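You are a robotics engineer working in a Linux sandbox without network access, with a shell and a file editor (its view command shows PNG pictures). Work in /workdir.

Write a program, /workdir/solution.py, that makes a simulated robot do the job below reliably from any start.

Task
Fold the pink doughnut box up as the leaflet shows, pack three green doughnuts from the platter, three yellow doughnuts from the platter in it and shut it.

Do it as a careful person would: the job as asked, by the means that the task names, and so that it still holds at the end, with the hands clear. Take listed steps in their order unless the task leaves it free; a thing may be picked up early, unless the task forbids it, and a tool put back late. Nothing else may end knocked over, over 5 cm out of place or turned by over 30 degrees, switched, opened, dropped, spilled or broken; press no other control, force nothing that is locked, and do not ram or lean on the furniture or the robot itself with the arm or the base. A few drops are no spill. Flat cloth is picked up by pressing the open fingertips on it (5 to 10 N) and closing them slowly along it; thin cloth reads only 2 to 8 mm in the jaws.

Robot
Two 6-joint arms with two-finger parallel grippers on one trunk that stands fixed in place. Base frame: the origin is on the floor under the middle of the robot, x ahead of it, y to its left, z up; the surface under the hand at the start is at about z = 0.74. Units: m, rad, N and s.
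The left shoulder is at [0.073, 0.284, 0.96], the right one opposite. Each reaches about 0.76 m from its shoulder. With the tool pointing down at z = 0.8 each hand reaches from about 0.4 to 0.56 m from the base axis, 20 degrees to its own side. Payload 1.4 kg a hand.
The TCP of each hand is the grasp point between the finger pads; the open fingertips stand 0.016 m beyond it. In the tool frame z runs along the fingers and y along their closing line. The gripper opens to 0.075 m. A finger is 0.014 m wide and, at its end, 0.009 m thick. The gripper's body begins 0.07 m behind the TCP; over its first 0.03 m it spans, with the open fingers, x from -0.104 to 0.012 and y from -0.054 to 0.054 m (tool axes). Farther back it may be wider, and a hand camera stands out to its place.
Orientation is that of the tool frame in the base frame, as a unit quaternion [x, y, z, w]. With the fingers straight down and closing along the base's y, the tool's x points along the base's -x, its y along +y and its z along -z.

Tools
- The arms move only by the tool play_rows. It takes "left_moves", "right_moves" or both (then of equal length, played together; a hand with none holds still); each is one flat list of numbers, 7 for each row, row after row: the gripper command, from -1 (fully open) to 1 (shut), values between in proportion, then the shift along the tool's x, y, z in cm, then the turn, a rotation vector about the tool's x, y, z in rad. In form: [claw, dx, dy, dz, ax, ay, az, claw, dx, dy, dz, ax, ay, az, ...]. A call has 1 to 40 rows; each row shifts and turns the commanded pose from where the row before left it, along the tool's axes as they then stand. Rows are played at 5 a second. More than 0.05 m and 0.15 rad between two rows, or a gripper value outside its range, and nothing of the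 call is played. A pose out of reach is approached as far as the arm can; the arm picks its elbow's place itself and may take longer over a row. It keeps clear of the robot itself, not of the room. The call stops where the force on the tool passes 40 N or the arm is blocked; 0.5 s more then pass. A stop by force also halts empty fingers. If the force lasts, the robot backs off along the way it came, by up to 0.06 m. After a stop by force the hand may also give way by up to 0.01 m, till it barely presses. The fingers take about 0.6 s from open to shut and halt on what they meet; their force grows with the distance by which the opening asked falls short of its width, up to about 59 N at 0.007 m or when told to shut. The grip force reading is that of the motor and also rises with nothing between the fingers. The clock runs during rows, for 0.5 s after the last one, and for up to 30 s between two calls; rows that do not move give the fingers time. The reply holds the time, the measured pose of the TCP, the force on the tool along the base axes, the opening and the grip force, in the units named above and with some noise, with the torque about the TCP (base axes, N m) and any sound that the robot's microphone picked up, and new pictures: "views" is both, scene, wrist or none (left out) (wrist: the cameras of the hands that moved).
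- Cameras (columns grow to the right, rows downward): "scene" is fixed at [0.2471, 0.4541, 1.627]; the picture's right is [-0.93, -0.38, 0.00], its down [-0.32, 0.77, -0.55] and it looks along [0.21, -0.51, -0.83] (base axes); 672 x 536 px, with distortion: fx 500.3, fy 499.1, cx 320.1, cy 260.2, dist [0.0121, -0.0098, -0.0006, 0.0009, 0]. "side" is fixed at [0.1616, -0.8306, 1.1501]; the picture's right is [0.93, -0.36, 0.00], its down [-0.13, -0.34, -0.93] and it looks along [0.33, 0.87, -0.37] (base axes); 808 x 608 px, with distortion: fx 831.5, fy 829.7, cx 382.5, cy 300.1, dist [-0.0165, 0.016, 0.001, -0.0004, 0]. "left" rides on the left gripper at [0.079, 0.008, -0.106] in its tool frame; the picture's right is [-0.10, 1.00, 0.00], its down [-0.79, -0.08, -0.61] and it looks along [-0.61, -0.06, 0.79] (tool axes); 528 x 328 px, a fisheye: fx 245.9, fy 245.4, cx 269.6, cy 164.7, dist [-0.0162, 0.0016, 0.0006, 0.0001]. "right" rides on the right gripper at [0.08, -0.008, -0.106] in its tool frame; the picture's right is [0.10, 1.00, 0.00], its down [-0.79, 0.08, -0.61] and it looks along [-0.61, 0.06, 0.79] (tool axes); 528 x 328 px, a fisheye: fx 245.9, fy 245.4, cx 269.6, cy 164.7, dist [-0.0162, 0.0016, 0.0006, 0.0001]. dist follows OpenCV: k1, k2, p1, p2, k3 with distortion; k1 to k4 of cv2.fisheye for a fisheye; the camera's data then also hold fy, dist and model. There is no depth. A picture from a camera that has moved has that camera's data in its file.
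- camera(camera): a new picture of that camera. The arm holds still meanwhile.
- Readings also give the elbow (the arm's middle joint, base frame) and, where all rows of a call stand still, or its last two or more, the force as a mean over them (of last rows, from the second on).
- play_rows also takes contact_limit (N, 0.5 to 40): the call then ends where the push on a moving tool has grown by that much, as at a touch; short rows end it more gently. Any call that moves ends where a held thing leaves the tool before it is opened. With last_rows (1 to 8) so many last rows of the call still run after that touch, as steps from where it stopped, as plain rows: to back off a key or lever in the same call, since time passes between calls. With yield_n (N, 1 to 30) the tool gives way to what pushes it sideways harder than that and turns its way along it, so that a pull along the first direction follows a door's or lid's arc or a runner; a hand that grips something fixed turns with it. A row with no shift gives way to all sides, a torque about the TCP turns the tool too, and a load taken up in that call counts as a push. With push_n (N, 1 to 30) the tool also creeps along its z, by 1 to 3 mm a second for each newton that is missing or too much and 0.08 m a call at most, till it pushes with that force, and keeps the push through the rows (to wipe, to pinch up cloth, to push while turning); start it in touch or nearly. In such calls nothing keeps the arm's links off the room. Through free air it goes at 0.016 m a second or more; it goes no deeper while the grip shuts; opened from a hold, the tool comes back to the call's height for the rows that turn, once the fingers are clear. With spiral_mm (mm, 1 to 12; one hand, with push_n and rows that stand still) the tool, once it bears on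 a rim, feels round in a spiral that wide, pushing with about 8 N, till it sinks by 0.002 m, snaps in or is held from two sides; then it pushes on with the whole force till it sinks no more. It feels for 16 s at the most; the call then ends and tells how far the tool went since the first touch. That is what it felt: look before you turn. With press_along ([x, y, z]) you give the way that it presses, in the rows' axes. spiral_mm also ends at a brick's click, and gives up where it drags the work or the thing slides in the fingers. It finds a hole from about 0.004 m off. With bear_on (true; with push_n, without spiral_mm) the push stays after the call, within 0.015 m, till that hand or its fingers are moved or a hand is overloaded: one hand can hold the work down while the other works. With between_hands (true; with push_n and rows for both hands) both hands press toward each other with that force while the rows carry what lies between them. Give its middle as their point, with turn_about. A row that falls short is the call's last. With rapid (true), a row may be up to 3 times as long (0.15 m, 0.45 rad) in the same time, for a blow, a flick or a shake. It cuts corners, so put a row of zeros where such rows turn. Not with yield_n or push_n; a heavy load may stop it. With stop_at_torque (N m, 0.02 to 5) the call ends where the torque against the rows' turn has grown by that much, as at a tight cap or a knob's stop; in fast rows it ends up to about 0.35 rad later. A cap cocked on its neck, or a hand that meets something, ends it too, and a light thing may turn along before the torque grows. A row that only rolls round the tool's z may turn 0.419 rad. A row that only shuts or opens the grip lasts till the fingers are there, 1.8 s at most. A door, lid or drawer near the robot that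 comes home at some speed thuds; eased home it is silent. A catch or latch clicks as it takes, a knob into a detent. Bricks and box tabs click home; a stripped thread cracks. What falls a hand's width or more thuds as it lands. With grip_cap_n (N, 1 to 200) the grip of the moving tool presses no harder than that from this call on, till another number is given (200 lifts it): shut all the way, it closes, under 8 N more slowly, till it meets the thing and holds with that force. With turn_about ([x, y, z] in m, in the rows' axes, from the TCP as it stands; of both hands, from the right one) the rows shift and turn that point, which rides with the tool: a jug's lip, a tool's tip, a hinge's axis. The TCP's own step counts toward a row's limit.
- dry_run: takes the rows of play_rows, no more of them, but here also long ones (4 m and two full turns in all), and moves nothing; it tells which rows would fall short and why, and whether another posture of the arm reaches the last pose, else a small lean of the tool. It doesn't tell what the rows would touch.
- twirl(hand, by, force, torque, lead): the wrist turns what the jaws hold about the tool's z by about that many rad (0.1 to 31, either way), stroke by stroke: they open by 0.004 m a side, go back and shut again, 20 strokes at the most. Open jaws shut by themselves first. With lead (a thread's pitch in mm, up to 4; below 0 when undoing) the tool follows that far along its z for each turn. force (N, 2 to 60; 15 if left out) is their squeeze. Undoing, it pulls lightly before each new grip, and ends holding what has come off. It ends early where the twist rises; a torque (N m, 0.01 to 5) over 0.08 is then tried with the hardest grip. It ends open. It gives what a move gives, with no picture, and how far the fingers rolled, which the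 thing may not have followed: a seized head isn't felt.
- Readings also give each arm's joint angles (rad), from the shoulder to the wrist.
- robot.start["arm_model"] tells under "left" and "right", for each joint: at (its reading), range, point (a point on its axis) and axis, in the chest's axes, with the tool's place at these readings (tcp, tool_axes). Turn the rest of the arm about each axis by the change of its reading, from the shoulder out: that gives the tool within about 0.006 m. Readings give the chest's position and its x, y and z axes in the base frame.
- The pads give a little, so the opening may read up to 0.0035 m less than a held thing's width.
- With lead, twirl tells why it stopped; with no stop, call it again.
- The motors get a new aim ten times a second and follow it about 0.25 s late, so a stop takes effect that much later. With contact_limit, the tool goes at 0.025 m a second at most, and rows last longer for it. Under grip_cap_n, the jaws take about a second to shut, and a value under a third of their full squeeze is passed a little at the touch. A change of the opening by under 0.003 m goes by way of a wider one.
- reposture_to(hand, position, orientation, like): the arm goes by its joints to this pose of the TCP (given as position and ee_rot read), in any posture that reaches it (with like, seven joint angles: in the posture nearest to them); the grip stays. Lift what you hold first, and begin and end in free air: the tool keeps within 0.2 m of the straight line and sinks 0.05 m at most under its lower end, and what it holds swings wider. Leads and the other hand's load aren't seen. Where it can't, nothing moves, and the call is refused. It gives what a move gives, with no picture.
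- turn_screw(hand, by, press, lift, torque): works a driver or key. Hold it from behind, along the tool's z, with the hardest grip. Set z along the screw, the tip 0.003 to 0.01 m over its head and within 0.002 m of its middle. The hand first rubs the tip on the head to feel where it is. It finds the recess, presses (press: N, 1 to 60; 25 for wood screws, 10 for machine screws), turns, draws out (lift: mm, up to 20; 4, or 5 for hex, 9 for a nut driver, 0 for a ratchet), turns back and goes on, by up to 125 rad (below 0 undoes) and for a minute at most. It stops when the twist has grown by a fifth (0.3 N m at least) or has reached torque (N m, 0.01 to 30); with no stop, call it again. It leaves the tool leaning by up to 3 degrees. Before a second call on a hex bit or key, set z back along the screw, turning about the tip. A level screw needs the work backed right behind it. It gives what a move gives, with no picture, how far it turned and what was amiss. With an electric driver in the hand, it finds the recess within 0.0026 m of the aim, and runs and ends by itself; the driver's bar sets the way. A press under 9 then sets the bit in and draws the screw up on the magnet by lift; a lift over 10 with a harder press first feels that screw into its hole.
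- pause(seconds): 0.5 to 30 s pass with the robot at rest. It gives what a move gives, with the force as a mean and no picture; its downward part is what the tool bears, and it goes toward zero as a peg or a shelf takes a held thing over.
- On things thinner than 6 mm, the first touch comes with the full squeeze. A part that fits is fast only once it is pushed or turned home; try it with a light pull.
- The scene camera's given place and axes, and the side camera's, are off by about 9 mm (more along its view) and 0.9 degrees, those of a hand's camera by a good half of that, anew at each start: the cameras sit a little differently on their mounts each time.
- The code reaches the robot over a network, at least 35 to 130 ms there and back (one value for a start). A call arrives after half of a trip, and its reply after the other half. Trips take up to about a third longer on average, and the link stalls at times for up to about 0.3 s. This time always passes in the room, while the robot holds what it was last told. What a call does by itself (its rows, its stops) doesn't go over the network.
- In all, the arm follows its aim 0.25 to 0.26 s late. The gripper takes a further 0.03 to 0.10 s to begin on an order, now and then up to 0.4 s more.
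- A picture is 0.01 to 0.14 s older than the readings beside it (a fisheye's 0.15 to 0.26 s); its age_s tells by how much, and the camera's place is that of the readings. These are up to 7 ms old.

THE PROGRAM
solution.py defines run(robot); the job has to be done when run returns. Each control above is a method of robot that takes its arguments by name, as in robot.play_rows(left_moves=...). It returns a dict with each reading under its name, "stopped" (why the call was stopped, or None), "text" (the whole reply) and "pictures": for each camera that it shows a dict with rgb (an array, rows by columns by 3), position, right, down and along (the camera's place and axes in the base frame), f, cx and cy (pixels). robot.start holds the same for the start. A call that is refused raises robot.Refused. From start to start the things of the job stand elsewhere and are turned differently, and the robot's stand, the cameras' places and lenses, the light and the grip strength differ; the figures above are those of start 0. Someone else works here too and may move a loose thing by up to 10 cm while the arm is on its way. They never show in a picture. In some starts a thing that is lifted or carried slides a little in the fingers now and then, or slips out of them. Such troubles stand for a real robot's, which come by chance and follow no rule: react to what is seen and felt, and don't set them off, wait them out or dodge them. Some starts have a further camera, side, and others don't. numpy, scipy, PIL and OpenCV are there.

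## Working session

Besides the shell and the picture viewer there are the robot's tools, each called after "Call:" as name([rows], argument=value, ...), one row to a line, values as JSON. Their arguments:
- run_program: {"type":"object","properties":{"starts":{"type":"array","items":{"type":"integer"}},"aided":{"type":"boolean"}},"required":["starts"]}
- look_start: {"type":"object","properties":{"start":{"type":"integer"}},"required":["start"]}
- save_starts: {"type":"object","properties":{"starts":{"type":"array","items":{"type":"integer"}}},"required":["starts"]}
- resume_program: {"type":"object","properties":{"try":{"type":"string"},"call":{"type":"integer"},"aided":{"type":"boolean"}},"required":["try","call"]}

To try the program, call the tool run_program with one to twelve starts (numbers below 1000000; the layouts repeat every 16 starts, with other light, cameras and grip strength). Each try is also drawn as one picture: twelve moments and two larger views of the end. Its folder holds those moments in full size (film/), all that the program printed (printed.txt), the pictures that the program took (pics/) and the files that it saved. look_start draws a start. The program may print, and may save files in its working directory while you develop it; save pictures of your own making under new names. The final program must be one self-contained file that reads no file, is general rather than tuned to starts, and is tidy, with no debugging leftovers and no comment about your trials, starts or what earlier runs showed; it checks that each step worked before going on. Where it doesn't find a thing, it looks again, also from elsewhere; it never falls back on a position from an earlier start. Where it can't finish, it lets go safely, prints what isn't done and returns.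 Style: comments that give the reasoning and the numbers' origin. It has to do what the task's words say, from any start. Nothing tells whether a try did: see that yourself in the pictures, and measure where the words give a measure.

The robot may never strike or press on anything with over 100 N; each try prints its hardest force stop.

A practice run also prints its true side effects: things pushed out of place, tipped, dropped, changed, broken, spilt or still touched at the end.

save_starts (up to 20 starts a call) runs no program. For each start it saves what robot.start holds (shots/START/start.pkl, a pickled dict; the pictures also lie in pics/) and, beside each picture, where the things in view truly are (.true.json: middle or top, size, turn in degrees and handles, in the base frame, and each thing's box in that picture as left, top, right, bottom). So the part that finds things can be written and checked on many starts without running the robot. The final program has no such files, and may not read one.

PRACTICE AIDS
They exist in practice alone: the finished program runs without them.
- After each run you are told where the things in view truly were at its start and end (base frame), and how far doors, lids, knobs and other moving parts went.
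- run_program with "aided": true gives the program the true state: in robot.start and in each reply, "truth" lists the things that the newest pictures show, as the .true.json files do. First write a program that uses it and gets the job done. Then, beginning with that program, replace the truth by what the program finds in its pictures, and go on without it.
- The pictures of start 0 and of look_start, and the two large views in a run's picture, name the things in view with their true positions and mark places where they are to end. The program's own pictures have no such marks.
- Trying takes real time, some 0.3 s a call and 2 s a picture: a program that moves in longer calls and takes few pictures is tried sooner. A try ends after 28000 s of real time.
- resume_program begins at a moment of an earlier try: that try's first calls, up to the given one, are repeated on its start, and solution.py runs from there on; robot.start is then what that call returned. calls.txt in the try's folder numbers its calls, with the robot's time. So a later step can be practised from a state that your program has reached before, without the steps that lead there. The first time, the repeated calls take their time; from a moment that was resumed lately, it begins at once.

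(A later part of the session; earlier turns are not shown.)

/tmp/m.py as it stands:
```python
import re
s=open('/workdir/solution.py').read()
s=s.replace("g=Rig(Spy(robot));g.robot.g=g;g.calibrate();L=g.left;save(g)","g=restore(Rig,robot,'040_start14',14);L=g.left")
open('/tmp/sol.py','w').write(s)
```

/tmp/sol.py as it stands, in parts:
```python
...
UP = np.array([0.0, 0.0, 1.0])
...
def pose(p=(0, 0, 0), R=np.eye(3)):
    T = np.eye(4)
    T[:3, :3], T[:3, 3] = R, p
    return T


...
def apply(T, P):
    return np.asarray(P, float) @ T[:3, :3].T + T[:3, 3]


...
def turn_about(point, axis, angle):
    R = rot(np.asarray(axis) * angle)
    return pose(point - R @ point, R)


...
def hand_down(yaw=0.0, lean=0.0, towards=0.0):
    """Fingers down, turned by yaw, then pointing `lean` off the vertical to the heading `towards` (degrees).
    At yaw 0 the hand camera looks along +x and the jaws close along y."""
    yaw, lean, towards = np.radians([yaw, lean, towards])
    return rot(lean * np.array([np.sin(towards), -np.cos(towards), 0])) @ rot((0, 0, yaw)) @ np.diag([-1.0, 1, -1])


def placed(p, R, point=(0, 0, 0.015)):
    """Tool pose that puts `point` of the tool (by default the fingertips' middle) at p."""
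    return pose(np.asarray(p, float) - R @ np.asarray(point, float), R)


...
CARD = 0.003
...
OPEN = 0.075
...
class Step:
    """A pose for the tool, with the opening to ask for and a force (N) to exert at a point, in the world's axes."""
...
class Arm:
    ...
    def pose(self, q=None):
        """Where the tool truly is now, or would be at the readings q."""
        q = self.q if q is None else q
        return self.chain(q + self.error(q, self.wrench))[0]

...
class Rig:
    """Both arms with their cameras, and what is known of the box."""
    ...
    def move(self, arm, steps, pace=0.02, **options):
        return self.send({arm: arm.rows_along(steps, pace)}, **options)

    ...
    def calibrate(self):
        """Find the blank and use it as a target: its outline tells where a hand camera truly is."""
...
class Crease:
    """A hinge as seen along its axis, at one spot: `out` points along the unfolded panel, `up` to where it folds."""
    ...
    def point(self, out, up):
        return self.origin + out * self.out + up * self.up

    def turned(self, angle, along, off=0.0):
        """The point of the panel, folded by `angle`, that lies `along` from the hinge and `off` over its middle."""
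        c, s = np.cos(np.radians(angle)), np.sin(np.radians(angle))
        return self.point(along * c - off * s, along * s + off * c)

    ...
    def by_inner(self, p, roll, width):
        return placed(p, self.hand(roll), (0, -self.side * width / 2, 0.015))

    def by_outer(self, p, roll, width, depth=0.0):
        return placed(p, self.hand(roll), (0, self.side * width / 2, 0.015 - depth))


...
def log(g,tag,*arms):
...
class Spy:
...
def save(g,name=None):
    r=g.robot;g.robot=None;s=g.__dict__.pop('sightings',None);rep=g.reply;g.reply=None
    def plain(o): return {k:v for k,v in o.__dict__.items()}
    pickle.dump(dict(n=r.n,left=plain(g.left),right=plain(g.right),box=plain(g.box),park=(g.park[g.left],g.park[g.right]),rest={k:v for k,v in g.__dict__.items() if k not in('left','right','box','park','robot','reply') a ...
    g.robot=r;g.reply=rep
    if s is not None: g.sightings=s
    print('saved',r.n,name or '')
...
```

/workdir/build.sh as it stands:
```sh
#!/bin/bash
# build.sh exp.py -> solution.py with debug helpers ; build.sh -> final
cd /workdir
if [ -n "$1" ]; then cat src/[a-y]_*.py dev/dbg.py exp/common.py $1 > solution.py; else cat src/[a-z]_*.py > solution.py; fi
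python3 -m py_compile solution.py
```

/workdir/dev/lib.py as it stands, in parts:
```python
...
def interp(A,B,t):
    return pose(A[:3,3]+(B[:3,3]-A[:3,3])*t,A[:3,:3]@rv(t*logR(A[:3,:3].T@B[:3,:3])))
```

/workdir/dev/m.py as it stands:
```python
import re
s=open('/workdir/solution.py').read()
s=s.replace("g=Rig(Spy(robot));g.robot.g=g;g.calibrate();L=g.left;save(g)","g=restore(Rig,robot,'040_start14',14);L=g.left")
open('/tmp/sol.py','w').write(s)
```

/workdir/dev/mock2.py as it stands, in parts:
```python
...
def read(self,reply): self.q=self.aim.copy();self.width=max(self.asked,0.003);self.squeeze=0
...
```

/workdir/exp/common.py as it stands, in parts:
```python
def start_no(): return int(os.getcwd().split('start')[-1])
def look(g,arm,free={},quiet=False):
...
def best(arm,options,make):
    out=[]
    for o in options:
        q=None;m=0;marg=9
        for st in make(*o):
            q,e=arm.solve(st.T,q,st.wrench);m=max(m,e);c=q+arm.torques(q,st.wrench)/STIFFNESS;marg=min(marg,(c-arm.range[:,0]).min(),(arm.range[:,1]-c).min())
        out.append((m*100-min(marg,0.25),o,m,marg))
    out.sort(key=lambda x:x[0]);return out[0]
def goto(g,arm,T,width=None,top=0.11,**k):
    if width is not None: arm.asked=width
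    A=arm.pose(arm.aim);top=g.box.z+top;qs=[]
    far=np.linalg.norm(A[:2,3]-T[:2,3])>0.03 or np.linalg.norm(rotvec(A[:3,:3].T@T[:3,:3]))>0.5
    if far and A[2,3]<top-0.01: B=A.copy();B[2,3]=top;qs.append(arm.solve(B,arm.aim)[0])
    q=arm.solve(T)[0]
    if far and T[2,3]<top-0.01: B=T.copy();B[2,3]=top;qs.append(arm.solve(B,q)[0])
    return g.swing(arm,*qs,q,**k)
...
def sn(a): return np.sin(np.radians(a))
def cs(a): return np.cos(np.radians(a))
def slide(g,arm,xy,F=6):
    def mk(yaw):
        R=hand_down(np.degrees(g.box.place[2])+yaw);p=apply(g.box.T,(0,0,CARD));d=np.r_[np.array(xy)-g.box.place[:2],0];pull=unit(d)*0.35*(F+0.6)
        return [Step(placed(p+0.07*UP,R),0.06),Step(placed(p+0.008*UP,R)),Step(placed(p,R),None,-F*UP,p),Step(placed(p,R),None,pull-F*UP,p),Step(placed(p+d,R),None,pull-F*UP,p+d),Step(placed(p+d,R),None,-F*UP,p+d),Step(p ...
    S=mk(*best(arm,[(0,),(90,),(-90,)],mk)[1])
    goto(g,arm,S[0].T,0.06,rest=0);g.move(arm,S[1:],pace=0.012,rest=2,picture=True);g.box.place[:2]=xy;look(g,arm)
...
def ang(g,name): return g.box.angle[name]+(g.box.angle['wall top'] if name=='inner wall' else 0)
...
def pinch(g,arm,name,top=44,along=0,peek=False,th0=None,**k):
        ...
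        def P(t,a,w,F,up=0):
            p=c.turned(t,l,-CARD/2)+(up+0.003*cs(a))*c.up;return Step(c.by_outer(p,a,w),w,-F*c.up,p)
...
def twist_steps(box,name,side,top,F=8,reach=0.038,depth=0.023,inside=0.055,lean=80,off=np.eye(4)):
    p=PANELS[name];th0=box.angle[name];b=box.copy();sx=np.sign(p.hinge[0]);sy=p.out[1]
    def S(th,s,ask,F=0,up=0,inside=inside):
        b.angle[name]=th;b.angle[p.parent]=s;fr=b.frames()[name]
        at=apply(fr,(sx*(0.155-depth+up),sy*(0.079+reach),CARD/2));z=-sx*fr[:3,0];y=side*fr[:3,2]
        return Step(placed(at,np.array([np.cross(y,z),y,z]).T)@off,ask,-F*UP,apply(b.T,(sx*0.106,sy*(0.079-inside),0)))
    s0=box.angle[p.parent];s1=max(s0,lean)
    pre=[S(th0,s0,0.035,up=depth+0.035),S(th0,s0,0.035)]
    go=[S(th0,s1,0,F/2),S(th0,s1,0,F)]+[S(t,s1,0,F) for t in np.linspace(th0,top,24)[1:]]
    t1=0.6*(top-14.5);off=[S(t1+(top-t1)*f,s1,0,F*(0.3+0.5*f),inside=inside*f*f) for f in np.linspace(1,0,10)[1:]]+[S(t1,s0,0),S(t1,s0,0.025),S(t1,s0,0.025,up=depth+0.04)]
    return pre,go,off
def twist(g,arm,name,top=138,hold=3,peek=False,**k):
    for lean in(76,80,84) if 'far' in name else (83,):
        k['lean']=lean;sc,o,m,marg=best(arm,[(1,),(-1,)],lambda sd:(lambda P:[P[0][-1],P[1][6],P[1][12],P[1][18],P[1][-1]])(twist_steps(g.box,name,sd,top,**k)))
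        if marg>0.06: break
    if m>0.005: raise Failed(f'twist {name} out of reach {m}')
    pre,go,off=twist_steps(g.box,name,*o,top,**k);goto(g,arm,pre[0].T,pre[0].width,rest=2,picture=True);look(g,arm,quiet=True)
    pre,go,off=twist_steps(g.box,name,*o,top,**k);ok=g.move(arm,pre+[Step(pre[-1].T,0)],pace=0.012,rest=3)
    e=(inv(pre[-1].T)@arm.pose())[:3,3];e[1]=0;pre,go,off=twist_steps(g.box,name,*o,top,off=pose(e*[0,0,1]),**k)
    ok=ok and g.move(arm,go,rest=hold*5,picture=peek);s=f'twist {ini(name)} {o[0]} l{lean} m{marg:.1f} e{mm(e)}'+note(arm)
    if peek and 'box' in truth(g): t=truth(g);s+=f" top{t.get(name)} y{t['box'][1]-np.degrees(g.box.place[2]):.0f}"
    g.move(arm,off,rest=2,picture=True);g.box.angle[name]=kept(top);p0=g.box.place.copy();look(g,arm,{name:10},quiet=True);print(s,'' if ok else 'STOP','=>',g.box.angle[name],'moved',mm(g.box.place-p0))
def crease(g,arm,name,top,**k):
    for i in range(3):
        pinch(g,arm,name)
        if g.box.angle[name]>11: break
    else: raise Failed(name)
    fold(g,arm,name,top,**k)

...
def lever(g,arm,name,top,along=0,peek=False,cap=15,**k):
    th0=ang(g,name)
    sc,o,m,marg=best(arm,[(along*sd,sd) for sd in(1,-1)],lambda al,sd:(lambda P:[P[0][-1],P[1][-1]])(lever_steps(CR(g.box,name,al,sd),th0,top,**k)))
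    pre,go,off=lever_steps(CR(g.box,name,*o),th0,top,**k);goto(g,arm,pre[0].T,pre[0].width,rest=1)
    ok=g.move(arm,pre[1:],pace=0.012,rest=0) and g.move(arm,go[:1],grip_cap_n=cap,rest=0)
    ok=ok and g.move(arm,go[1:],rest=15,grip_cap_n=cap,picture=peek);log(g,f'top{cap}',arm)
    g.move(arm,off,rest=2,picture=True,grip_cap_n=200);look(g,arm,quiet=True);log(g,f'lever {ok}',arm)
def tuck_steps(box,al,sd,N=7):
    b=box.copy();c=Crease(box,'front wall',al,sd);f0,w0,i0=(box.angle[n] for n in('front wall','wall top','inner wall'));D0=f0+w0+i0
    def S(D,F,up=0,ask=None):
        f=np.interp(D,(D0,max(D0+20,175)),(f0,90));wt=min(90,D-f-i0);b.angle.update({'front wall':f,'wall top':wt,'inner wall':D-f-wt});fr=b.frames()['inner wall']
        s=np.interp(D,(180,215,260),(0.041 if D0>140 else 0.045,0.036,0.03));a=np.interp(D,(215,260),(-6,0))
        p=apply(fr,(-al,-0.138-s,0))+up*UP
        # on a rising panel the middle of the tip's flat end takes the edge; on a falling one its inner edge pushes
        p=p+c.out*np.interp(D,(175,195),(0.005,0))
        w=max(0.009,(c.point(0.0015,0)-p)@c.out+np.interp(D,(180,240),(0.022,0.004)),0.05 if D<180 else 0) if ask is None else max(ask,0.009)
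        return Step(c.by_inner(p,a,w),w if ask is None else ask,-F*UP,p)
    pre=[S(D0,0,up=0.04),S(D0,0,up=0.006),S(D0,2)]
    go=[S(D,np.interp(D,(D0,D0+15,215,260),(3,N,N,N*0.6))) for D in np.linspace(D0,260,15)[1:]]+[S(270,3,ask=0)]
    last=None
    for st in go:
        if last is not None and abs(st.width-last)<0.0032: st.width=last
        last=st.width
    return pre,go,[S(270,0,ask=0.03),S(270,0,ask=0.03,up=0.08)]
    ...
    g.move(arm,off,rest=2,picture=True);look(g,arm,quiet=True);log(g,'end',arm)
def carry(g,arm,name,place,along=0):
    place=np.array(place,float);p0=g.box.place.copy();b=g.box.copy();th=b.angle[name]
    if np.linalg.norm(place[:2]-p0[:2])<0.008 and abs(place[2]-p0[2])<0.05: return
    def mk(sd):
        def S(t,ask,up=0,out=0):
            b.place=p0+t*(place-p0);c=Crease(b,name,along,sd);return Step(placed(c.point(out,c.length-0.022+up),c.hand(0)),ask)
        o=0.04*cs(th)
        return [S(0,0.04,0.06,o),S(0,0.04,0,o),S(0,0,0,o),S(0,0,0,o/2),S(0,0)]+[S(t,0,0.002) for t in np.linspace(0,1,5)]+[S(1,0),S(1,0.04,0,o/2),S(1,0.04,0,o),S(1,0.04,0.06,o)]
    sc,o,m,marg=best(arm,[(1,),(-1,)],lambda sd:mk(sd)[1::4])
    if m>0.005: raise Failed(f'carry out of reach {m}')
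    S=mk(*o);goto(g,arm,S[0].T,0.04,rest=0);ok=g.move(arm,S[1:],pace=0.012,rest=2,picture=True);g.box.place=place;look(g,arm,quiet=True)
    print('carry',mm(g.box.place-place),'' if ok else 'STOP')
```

```bash
cd /workdir
python3 - <<'E'
s=open('exp/common.py').read()
a=s.index("def tuck_steps");b=s.index("def carry")
s=s[:a]+'''def pitched(T,p,pitch): return turn_about(p,T[:3,1],np.radians(pitch))@T
def coarse(steps):
    last=None
    for st in steps:
        if last is not None and abs(st.width-last)<0.0032 and st.width>0: st.width=last
        last=st.width
    return steps
def tuck_steps(c,f0,pitch=0,H=8,V=10):
    def S(p,a,w,ask,H=0,V=0,at=0,back=0):
        T=pitched(c.by_outer(p,a,w),p,pitch)@pose((0,0,-back));return Step(T,ask,-H*c.out-V*c.up,p-at*c.out)
    p0=c.turned(f0,0.043,-0.008);p1=c.point(0.0015,0.037)
    pre=[S(p0,-45,OPEN,OPEN,back=0.06),S(p0,-45,OPEN,OPEN)]
    rise=[S(c.turned(f,np.interp(f,(f0,90),(0.043,0.037)),-0.0015),-45,OPEN,OPEN,H*(f-f0)/(90-f0),2.5*(f-f0)/(90-f0)) for f in np.linspace(f0,90,8)]
    rise+=[S(p1,-45,0.044,0.044,H,2.5)]
    over=[S(p1,a,0.044,0.044,np.interp(a,(-35,-5),(H,2)),np.interp(a,(-35,-10),(2.5,V)),np.interp(a,(-35,-20),(0,0.042))) for a in np.linspace(-45,0,10)[1:]]
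    down=[]
    for i in np.linspace(25,80,9):
        w=0.0085+0.037*cs(i)+0.0015*sn(i);down.append(S(c.point(0.0015,0.049-0.037*sn(i)+0.0015*cs(i)),0,w,w-0.002,1,2+(V-2)*cs(i)/cs(25),w))
    p2=c.point(0.0015,0.014);down+=[S(p2,0,0.01,0,0,4,0.01)]
    return pre,rise,over,coarse(down),[S(p2,0,0.01,0,0,0),S(p2+0.008*c.out,0,0.026,0.026),S(p2+0.008*c.out,0,0.026,0.026,back=0.08)]
def pin(g,arm,xy,F=18,push=(0,0,0)):
    def mk(yaw):
        R=hand_down(np.degrees(g.box.place[2])+yaw,15,-90);p=apply(g.box.T,(*xy,CARD+0.002))
        return [Step(placed(p+0.07*UP,R),0.02),Step(placed(p+0.006*UP,R)),Step(placed(p,R),None,-6*UP,p),Step(placed(p,R),None,(4-F)*UP,p),Step(placed(p,R),None,-F*UP+g.box.T[:3,:3]@push,p)]
    S=mk(*best(arm,[(0,),(90,),(-90,)],mk)[1]);goto(g,arm,S[0].T,0.02,rest=0);g.move(arm,S[1:],pace=0.012,rest=0)
    return [S[2],S[1],S[0]]
def tuck(g,arm,along=0.0,**k):
    f0=g.box.angle['front wall']
    sc,o,m,marg=best(arm,[(sd,p) for sd in(1,-1) for p in(0,10,-10)],lambda sd,p:(lambda P:[P[0][-1],P[1][-1],P[2][-1],P[3][-1]])(tuck_steps(Crease(g.box,'front wall',along,sd),f0,p,**k)))
    print('tuck',o,f'{m:.3f} {marg:.2f}')
    mk=lambda:tuck_steps(Crease(g.box,'front wall',along,o[0]),f0,o[1],**k)
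    free=pin(g,g.left,(0,0.2),push=(0,-3,0))
    goto(g,arm,mk()[0][0].T,OPEN,top=0.14,rest=2,picture=True);look(g,arm)
    pre,rise,over,down,off=mk()
    for tag,S in(('pre',pre),('rise',rise),('over',over[:5]),('over',over[5:]),('down',down[:4]),('down',down[4:-1]),('shut',down[-1:])):
        ok=g.move(arm,S,pace=0.012,rest=1 if tag!='shut' else 5,picture=True);log(g,tag,arm)
        if not ok: break
    g.move(arm,off,rest=2,picture=True);log(g,'end',arm);g.move(g.left,free);look(g,arm,quiet=True)
def flatten_steps(c,th0,top,N=18,d=0.048,amax=38):
    L=c.length
    def S(a,w,F,ask,at=0,z=0):
        p=c.point(-d,CARD/2+z+max(0,0.007*sn(a)));return Step(c.by_inner(p,a,w),ask,-F*c.up,p+at*c.out)
    pre=[S(0,OPEN,0,OPEN,z=0.08),S(0,OPEN,0,OPEN,z=0.006),S(10,OPEN,6,OPEN),S(20,OPEN,N-5,OPEN)];go=[]
    for t in np.linspace(th0,top,14):
        x,z=c.turned(t,0.036,-CARD/2)@c.out-c.origin@c.out+d,(c.turned(t,0.036,-CARD/2)-c.origin)@c.up-CARD/2
        a=min(np.interp(t,(th0,105),(25,amax)),np.degrees(np.arctan2(z,x)))
        w=max((d*sn(t)+CARD/2)/sn(t-a),(d+L*cs(t))*cs(a)+L*sn(t)*sn(a) if t<90+a else 0)
        go.append(S(a,w,N*np.interp(t,(110,150),(1,0.85)),w-0.0015,np.interp(t,(110,160),(d-0.025,0.008))*min(1,1.0)))
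    return pre,coarse(go),[S(a,0.05,8,0.05),S(25,OPEN,4,OPEN),S(10,OPEN,0,OPEN,z=0.012),S(5,OPEN,0,OPEN,z=0.09)]
def flatten(g,arm,name,top,hold=3,**k):
    th0=g.box.angle[name]
    sc,o,m,marg=best(arm,[(0,sd) for sd in(1,-1)],lambda al,sd:flatten_steps(Crease(g.box,name,al,sd),th0,top,**k)[1][::3])
    pre,go,off=flatten_steps(Crease(g.box,name,*o),th0,top,**k);goto(g,arm,pre[0].T,OPEN,rest=0)
    ok=g.move(arm,pre[1:]+go,pace=0.012,rest=5*hold,picture=True);log(g,f'flat m{marg:.2f}',arm)
    g.move(arm,off,rest=2,picture=True);look(g,arm,{name:10},quiet=True);print('flatten',ok,'=>',g.box.angle[name])
'''+s[b:]
s=s.replace("for lean in(76,80,84) if 'far' in name else (83,):","for lean in(79,82,85) if 'far' in name else (83,):").replace("s1=max(s0,lean)","s1=lean")
open('exp/common.py','w').write(s)
E
cat > exp/e6.py <<'E'
def run(robot):
    g=Rig(Spy(robot));g.robot.g=g;g.calibrate();L=g.left;save(g)
    try: work(g,L)
    except Failed as e: print('FAILED',e)
def work(g,L):
    x0=g.box.place[0];A=(0.365,0.29,0);B=(0.405,0.27,0)
    slide(g,L,A[:2])
    crease(g,L,'far side',150,hold=[3,8][start_no()//16%2]);carry(g,L,'far side',A)
    twist(g,L,'far front ear',124,peek=True)
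    carry(g,L,'far side',B)
    crease(g,L,'near side',138,hold=[8,20][start_no()//16%2])
    if g.box.angle['near side']<84: flatten(g,L,'near side',153)
    twist(g,L,'near front ear',124,peek=True)
    for k in({},dict(a0=-3.5),dict(a0=-4,pitch=4),dict(a0=-1),dict(pitch=14)):
        pinch(g,L,'inner wall',top=52,M=0.35,along=-0.02,**k)
        if ang(g,'inner wall')>7: break
    else: return
    for i in range(3):
        lever(g,L,'inner wall',132,along=-0.04,cap=13.5)
        if ang(g,'inner wall')>66: break
    else: return
    for i in range(3):
        pinch(g,L,'front wall',top=48,L=0.0515,th0=0,over=max(0,0.05*cs(ang(g,'inner wall')+g.box.angle['front wall'])),along=-0.04)
        if g.box.angle['front wall']>8: break
    else: return
    for i in range(2):
        lever(g,L,'front wall',92,L=0.0505,along=-0.04,peek=True,cap=13,amin=45,over=max(0,0.05*cs(ang(g,'inner wall')+g.box.angle['front wall'])))
        if g.box.angle['front wall']>40: break
    carry(g,L,'far side',(0.37,0.19,0))
    save(g);tuck(g,g.right);save(g)
E
python3 - <<'E'
s=open('/workdir/exp/common.py').read()
s=s.replace("rest=15,grip_cap_n=cap,picture=peek);log(g,f'top{cap}',arm)","rest=15,grip_cap_n=cap,picture=peek)\n    if peek: log(g,f'top{cap}',arm)")
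open('/workdir/exp/common.py','w').write(s)
E
./build.sh exp/e6.py;python3 dev/mock2.py 14 2>&1 | cut -c1-150 | tail -12
```

```text
twist ffe 1 l79 m0.2 e[0,0,0] [w3 g0 F9]  => 74.46000000000001 moved [0,0,0]
carry [0,0,0] 
pinch ns 1 m0.4 e0 [w3 g0 F20] [w3 g0 F16]  => 18
fold ns 1 m0.1 18>134 [w3 g0 F4]  => 81.26
flatten True => 81.26
twist nfe 1 l83 m0.7 e[0,0,0] [w3 g0 F6]  => 74.46000000000001 moved [0,0,0]
pinch iw -1 m0.6 e-0 [w3 g0 F19] [w3 g0 F13]  => 18.0
pinch fw -1 m0.7 e0 [w3 g0 F17] [w3 g0 F12]  => 18
carry [0,0,0] 
saved 83 
tuck (-1, -10) 0.000 0.27
saved 95 
```

```bash
cd /workdir && ls && wc -l src/*.py exp/*.py dev/*.py
```

```text
__pycache__
build.sh
dev
exp
pics
runs
shots
solution.py
src
start0
view
   76 src/a_geom.py
   98 src/b_box.py
  197 src/c_view.py
  152 src/d_arm.py
  115 src/e_rig.py
   32 src/f_fold.py
    6 exp/cal.py
  233 exp/common.py
   10 exp/e1.py
   38 exp/e2.py
   55 exp/e3.py
    9 exp/e4.py
   12 exp/e5.py
   30 exp/e6.py
    9 exp/e7.py
   28 dev/cam.py
   48 dev/dbg.py
   17 dev/feas.py
   38 dev/fing.py
   88 dev/fit0.py
   27 dev/fit1.py
   24 dev/fit2.py
   37 dev/fit3.py
   86 dev/har.py
   40 dev/lib.py
    4 dev/m.py
   18 dev/mock.py
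   25 dev/mock2.py
   18 dev/mont.py
   14 dev/ortho.py
   54 dev/pin.py
   13 dev/t1.py
    8 dev/t2.py
   10 dev/z.py
 1669 total
```

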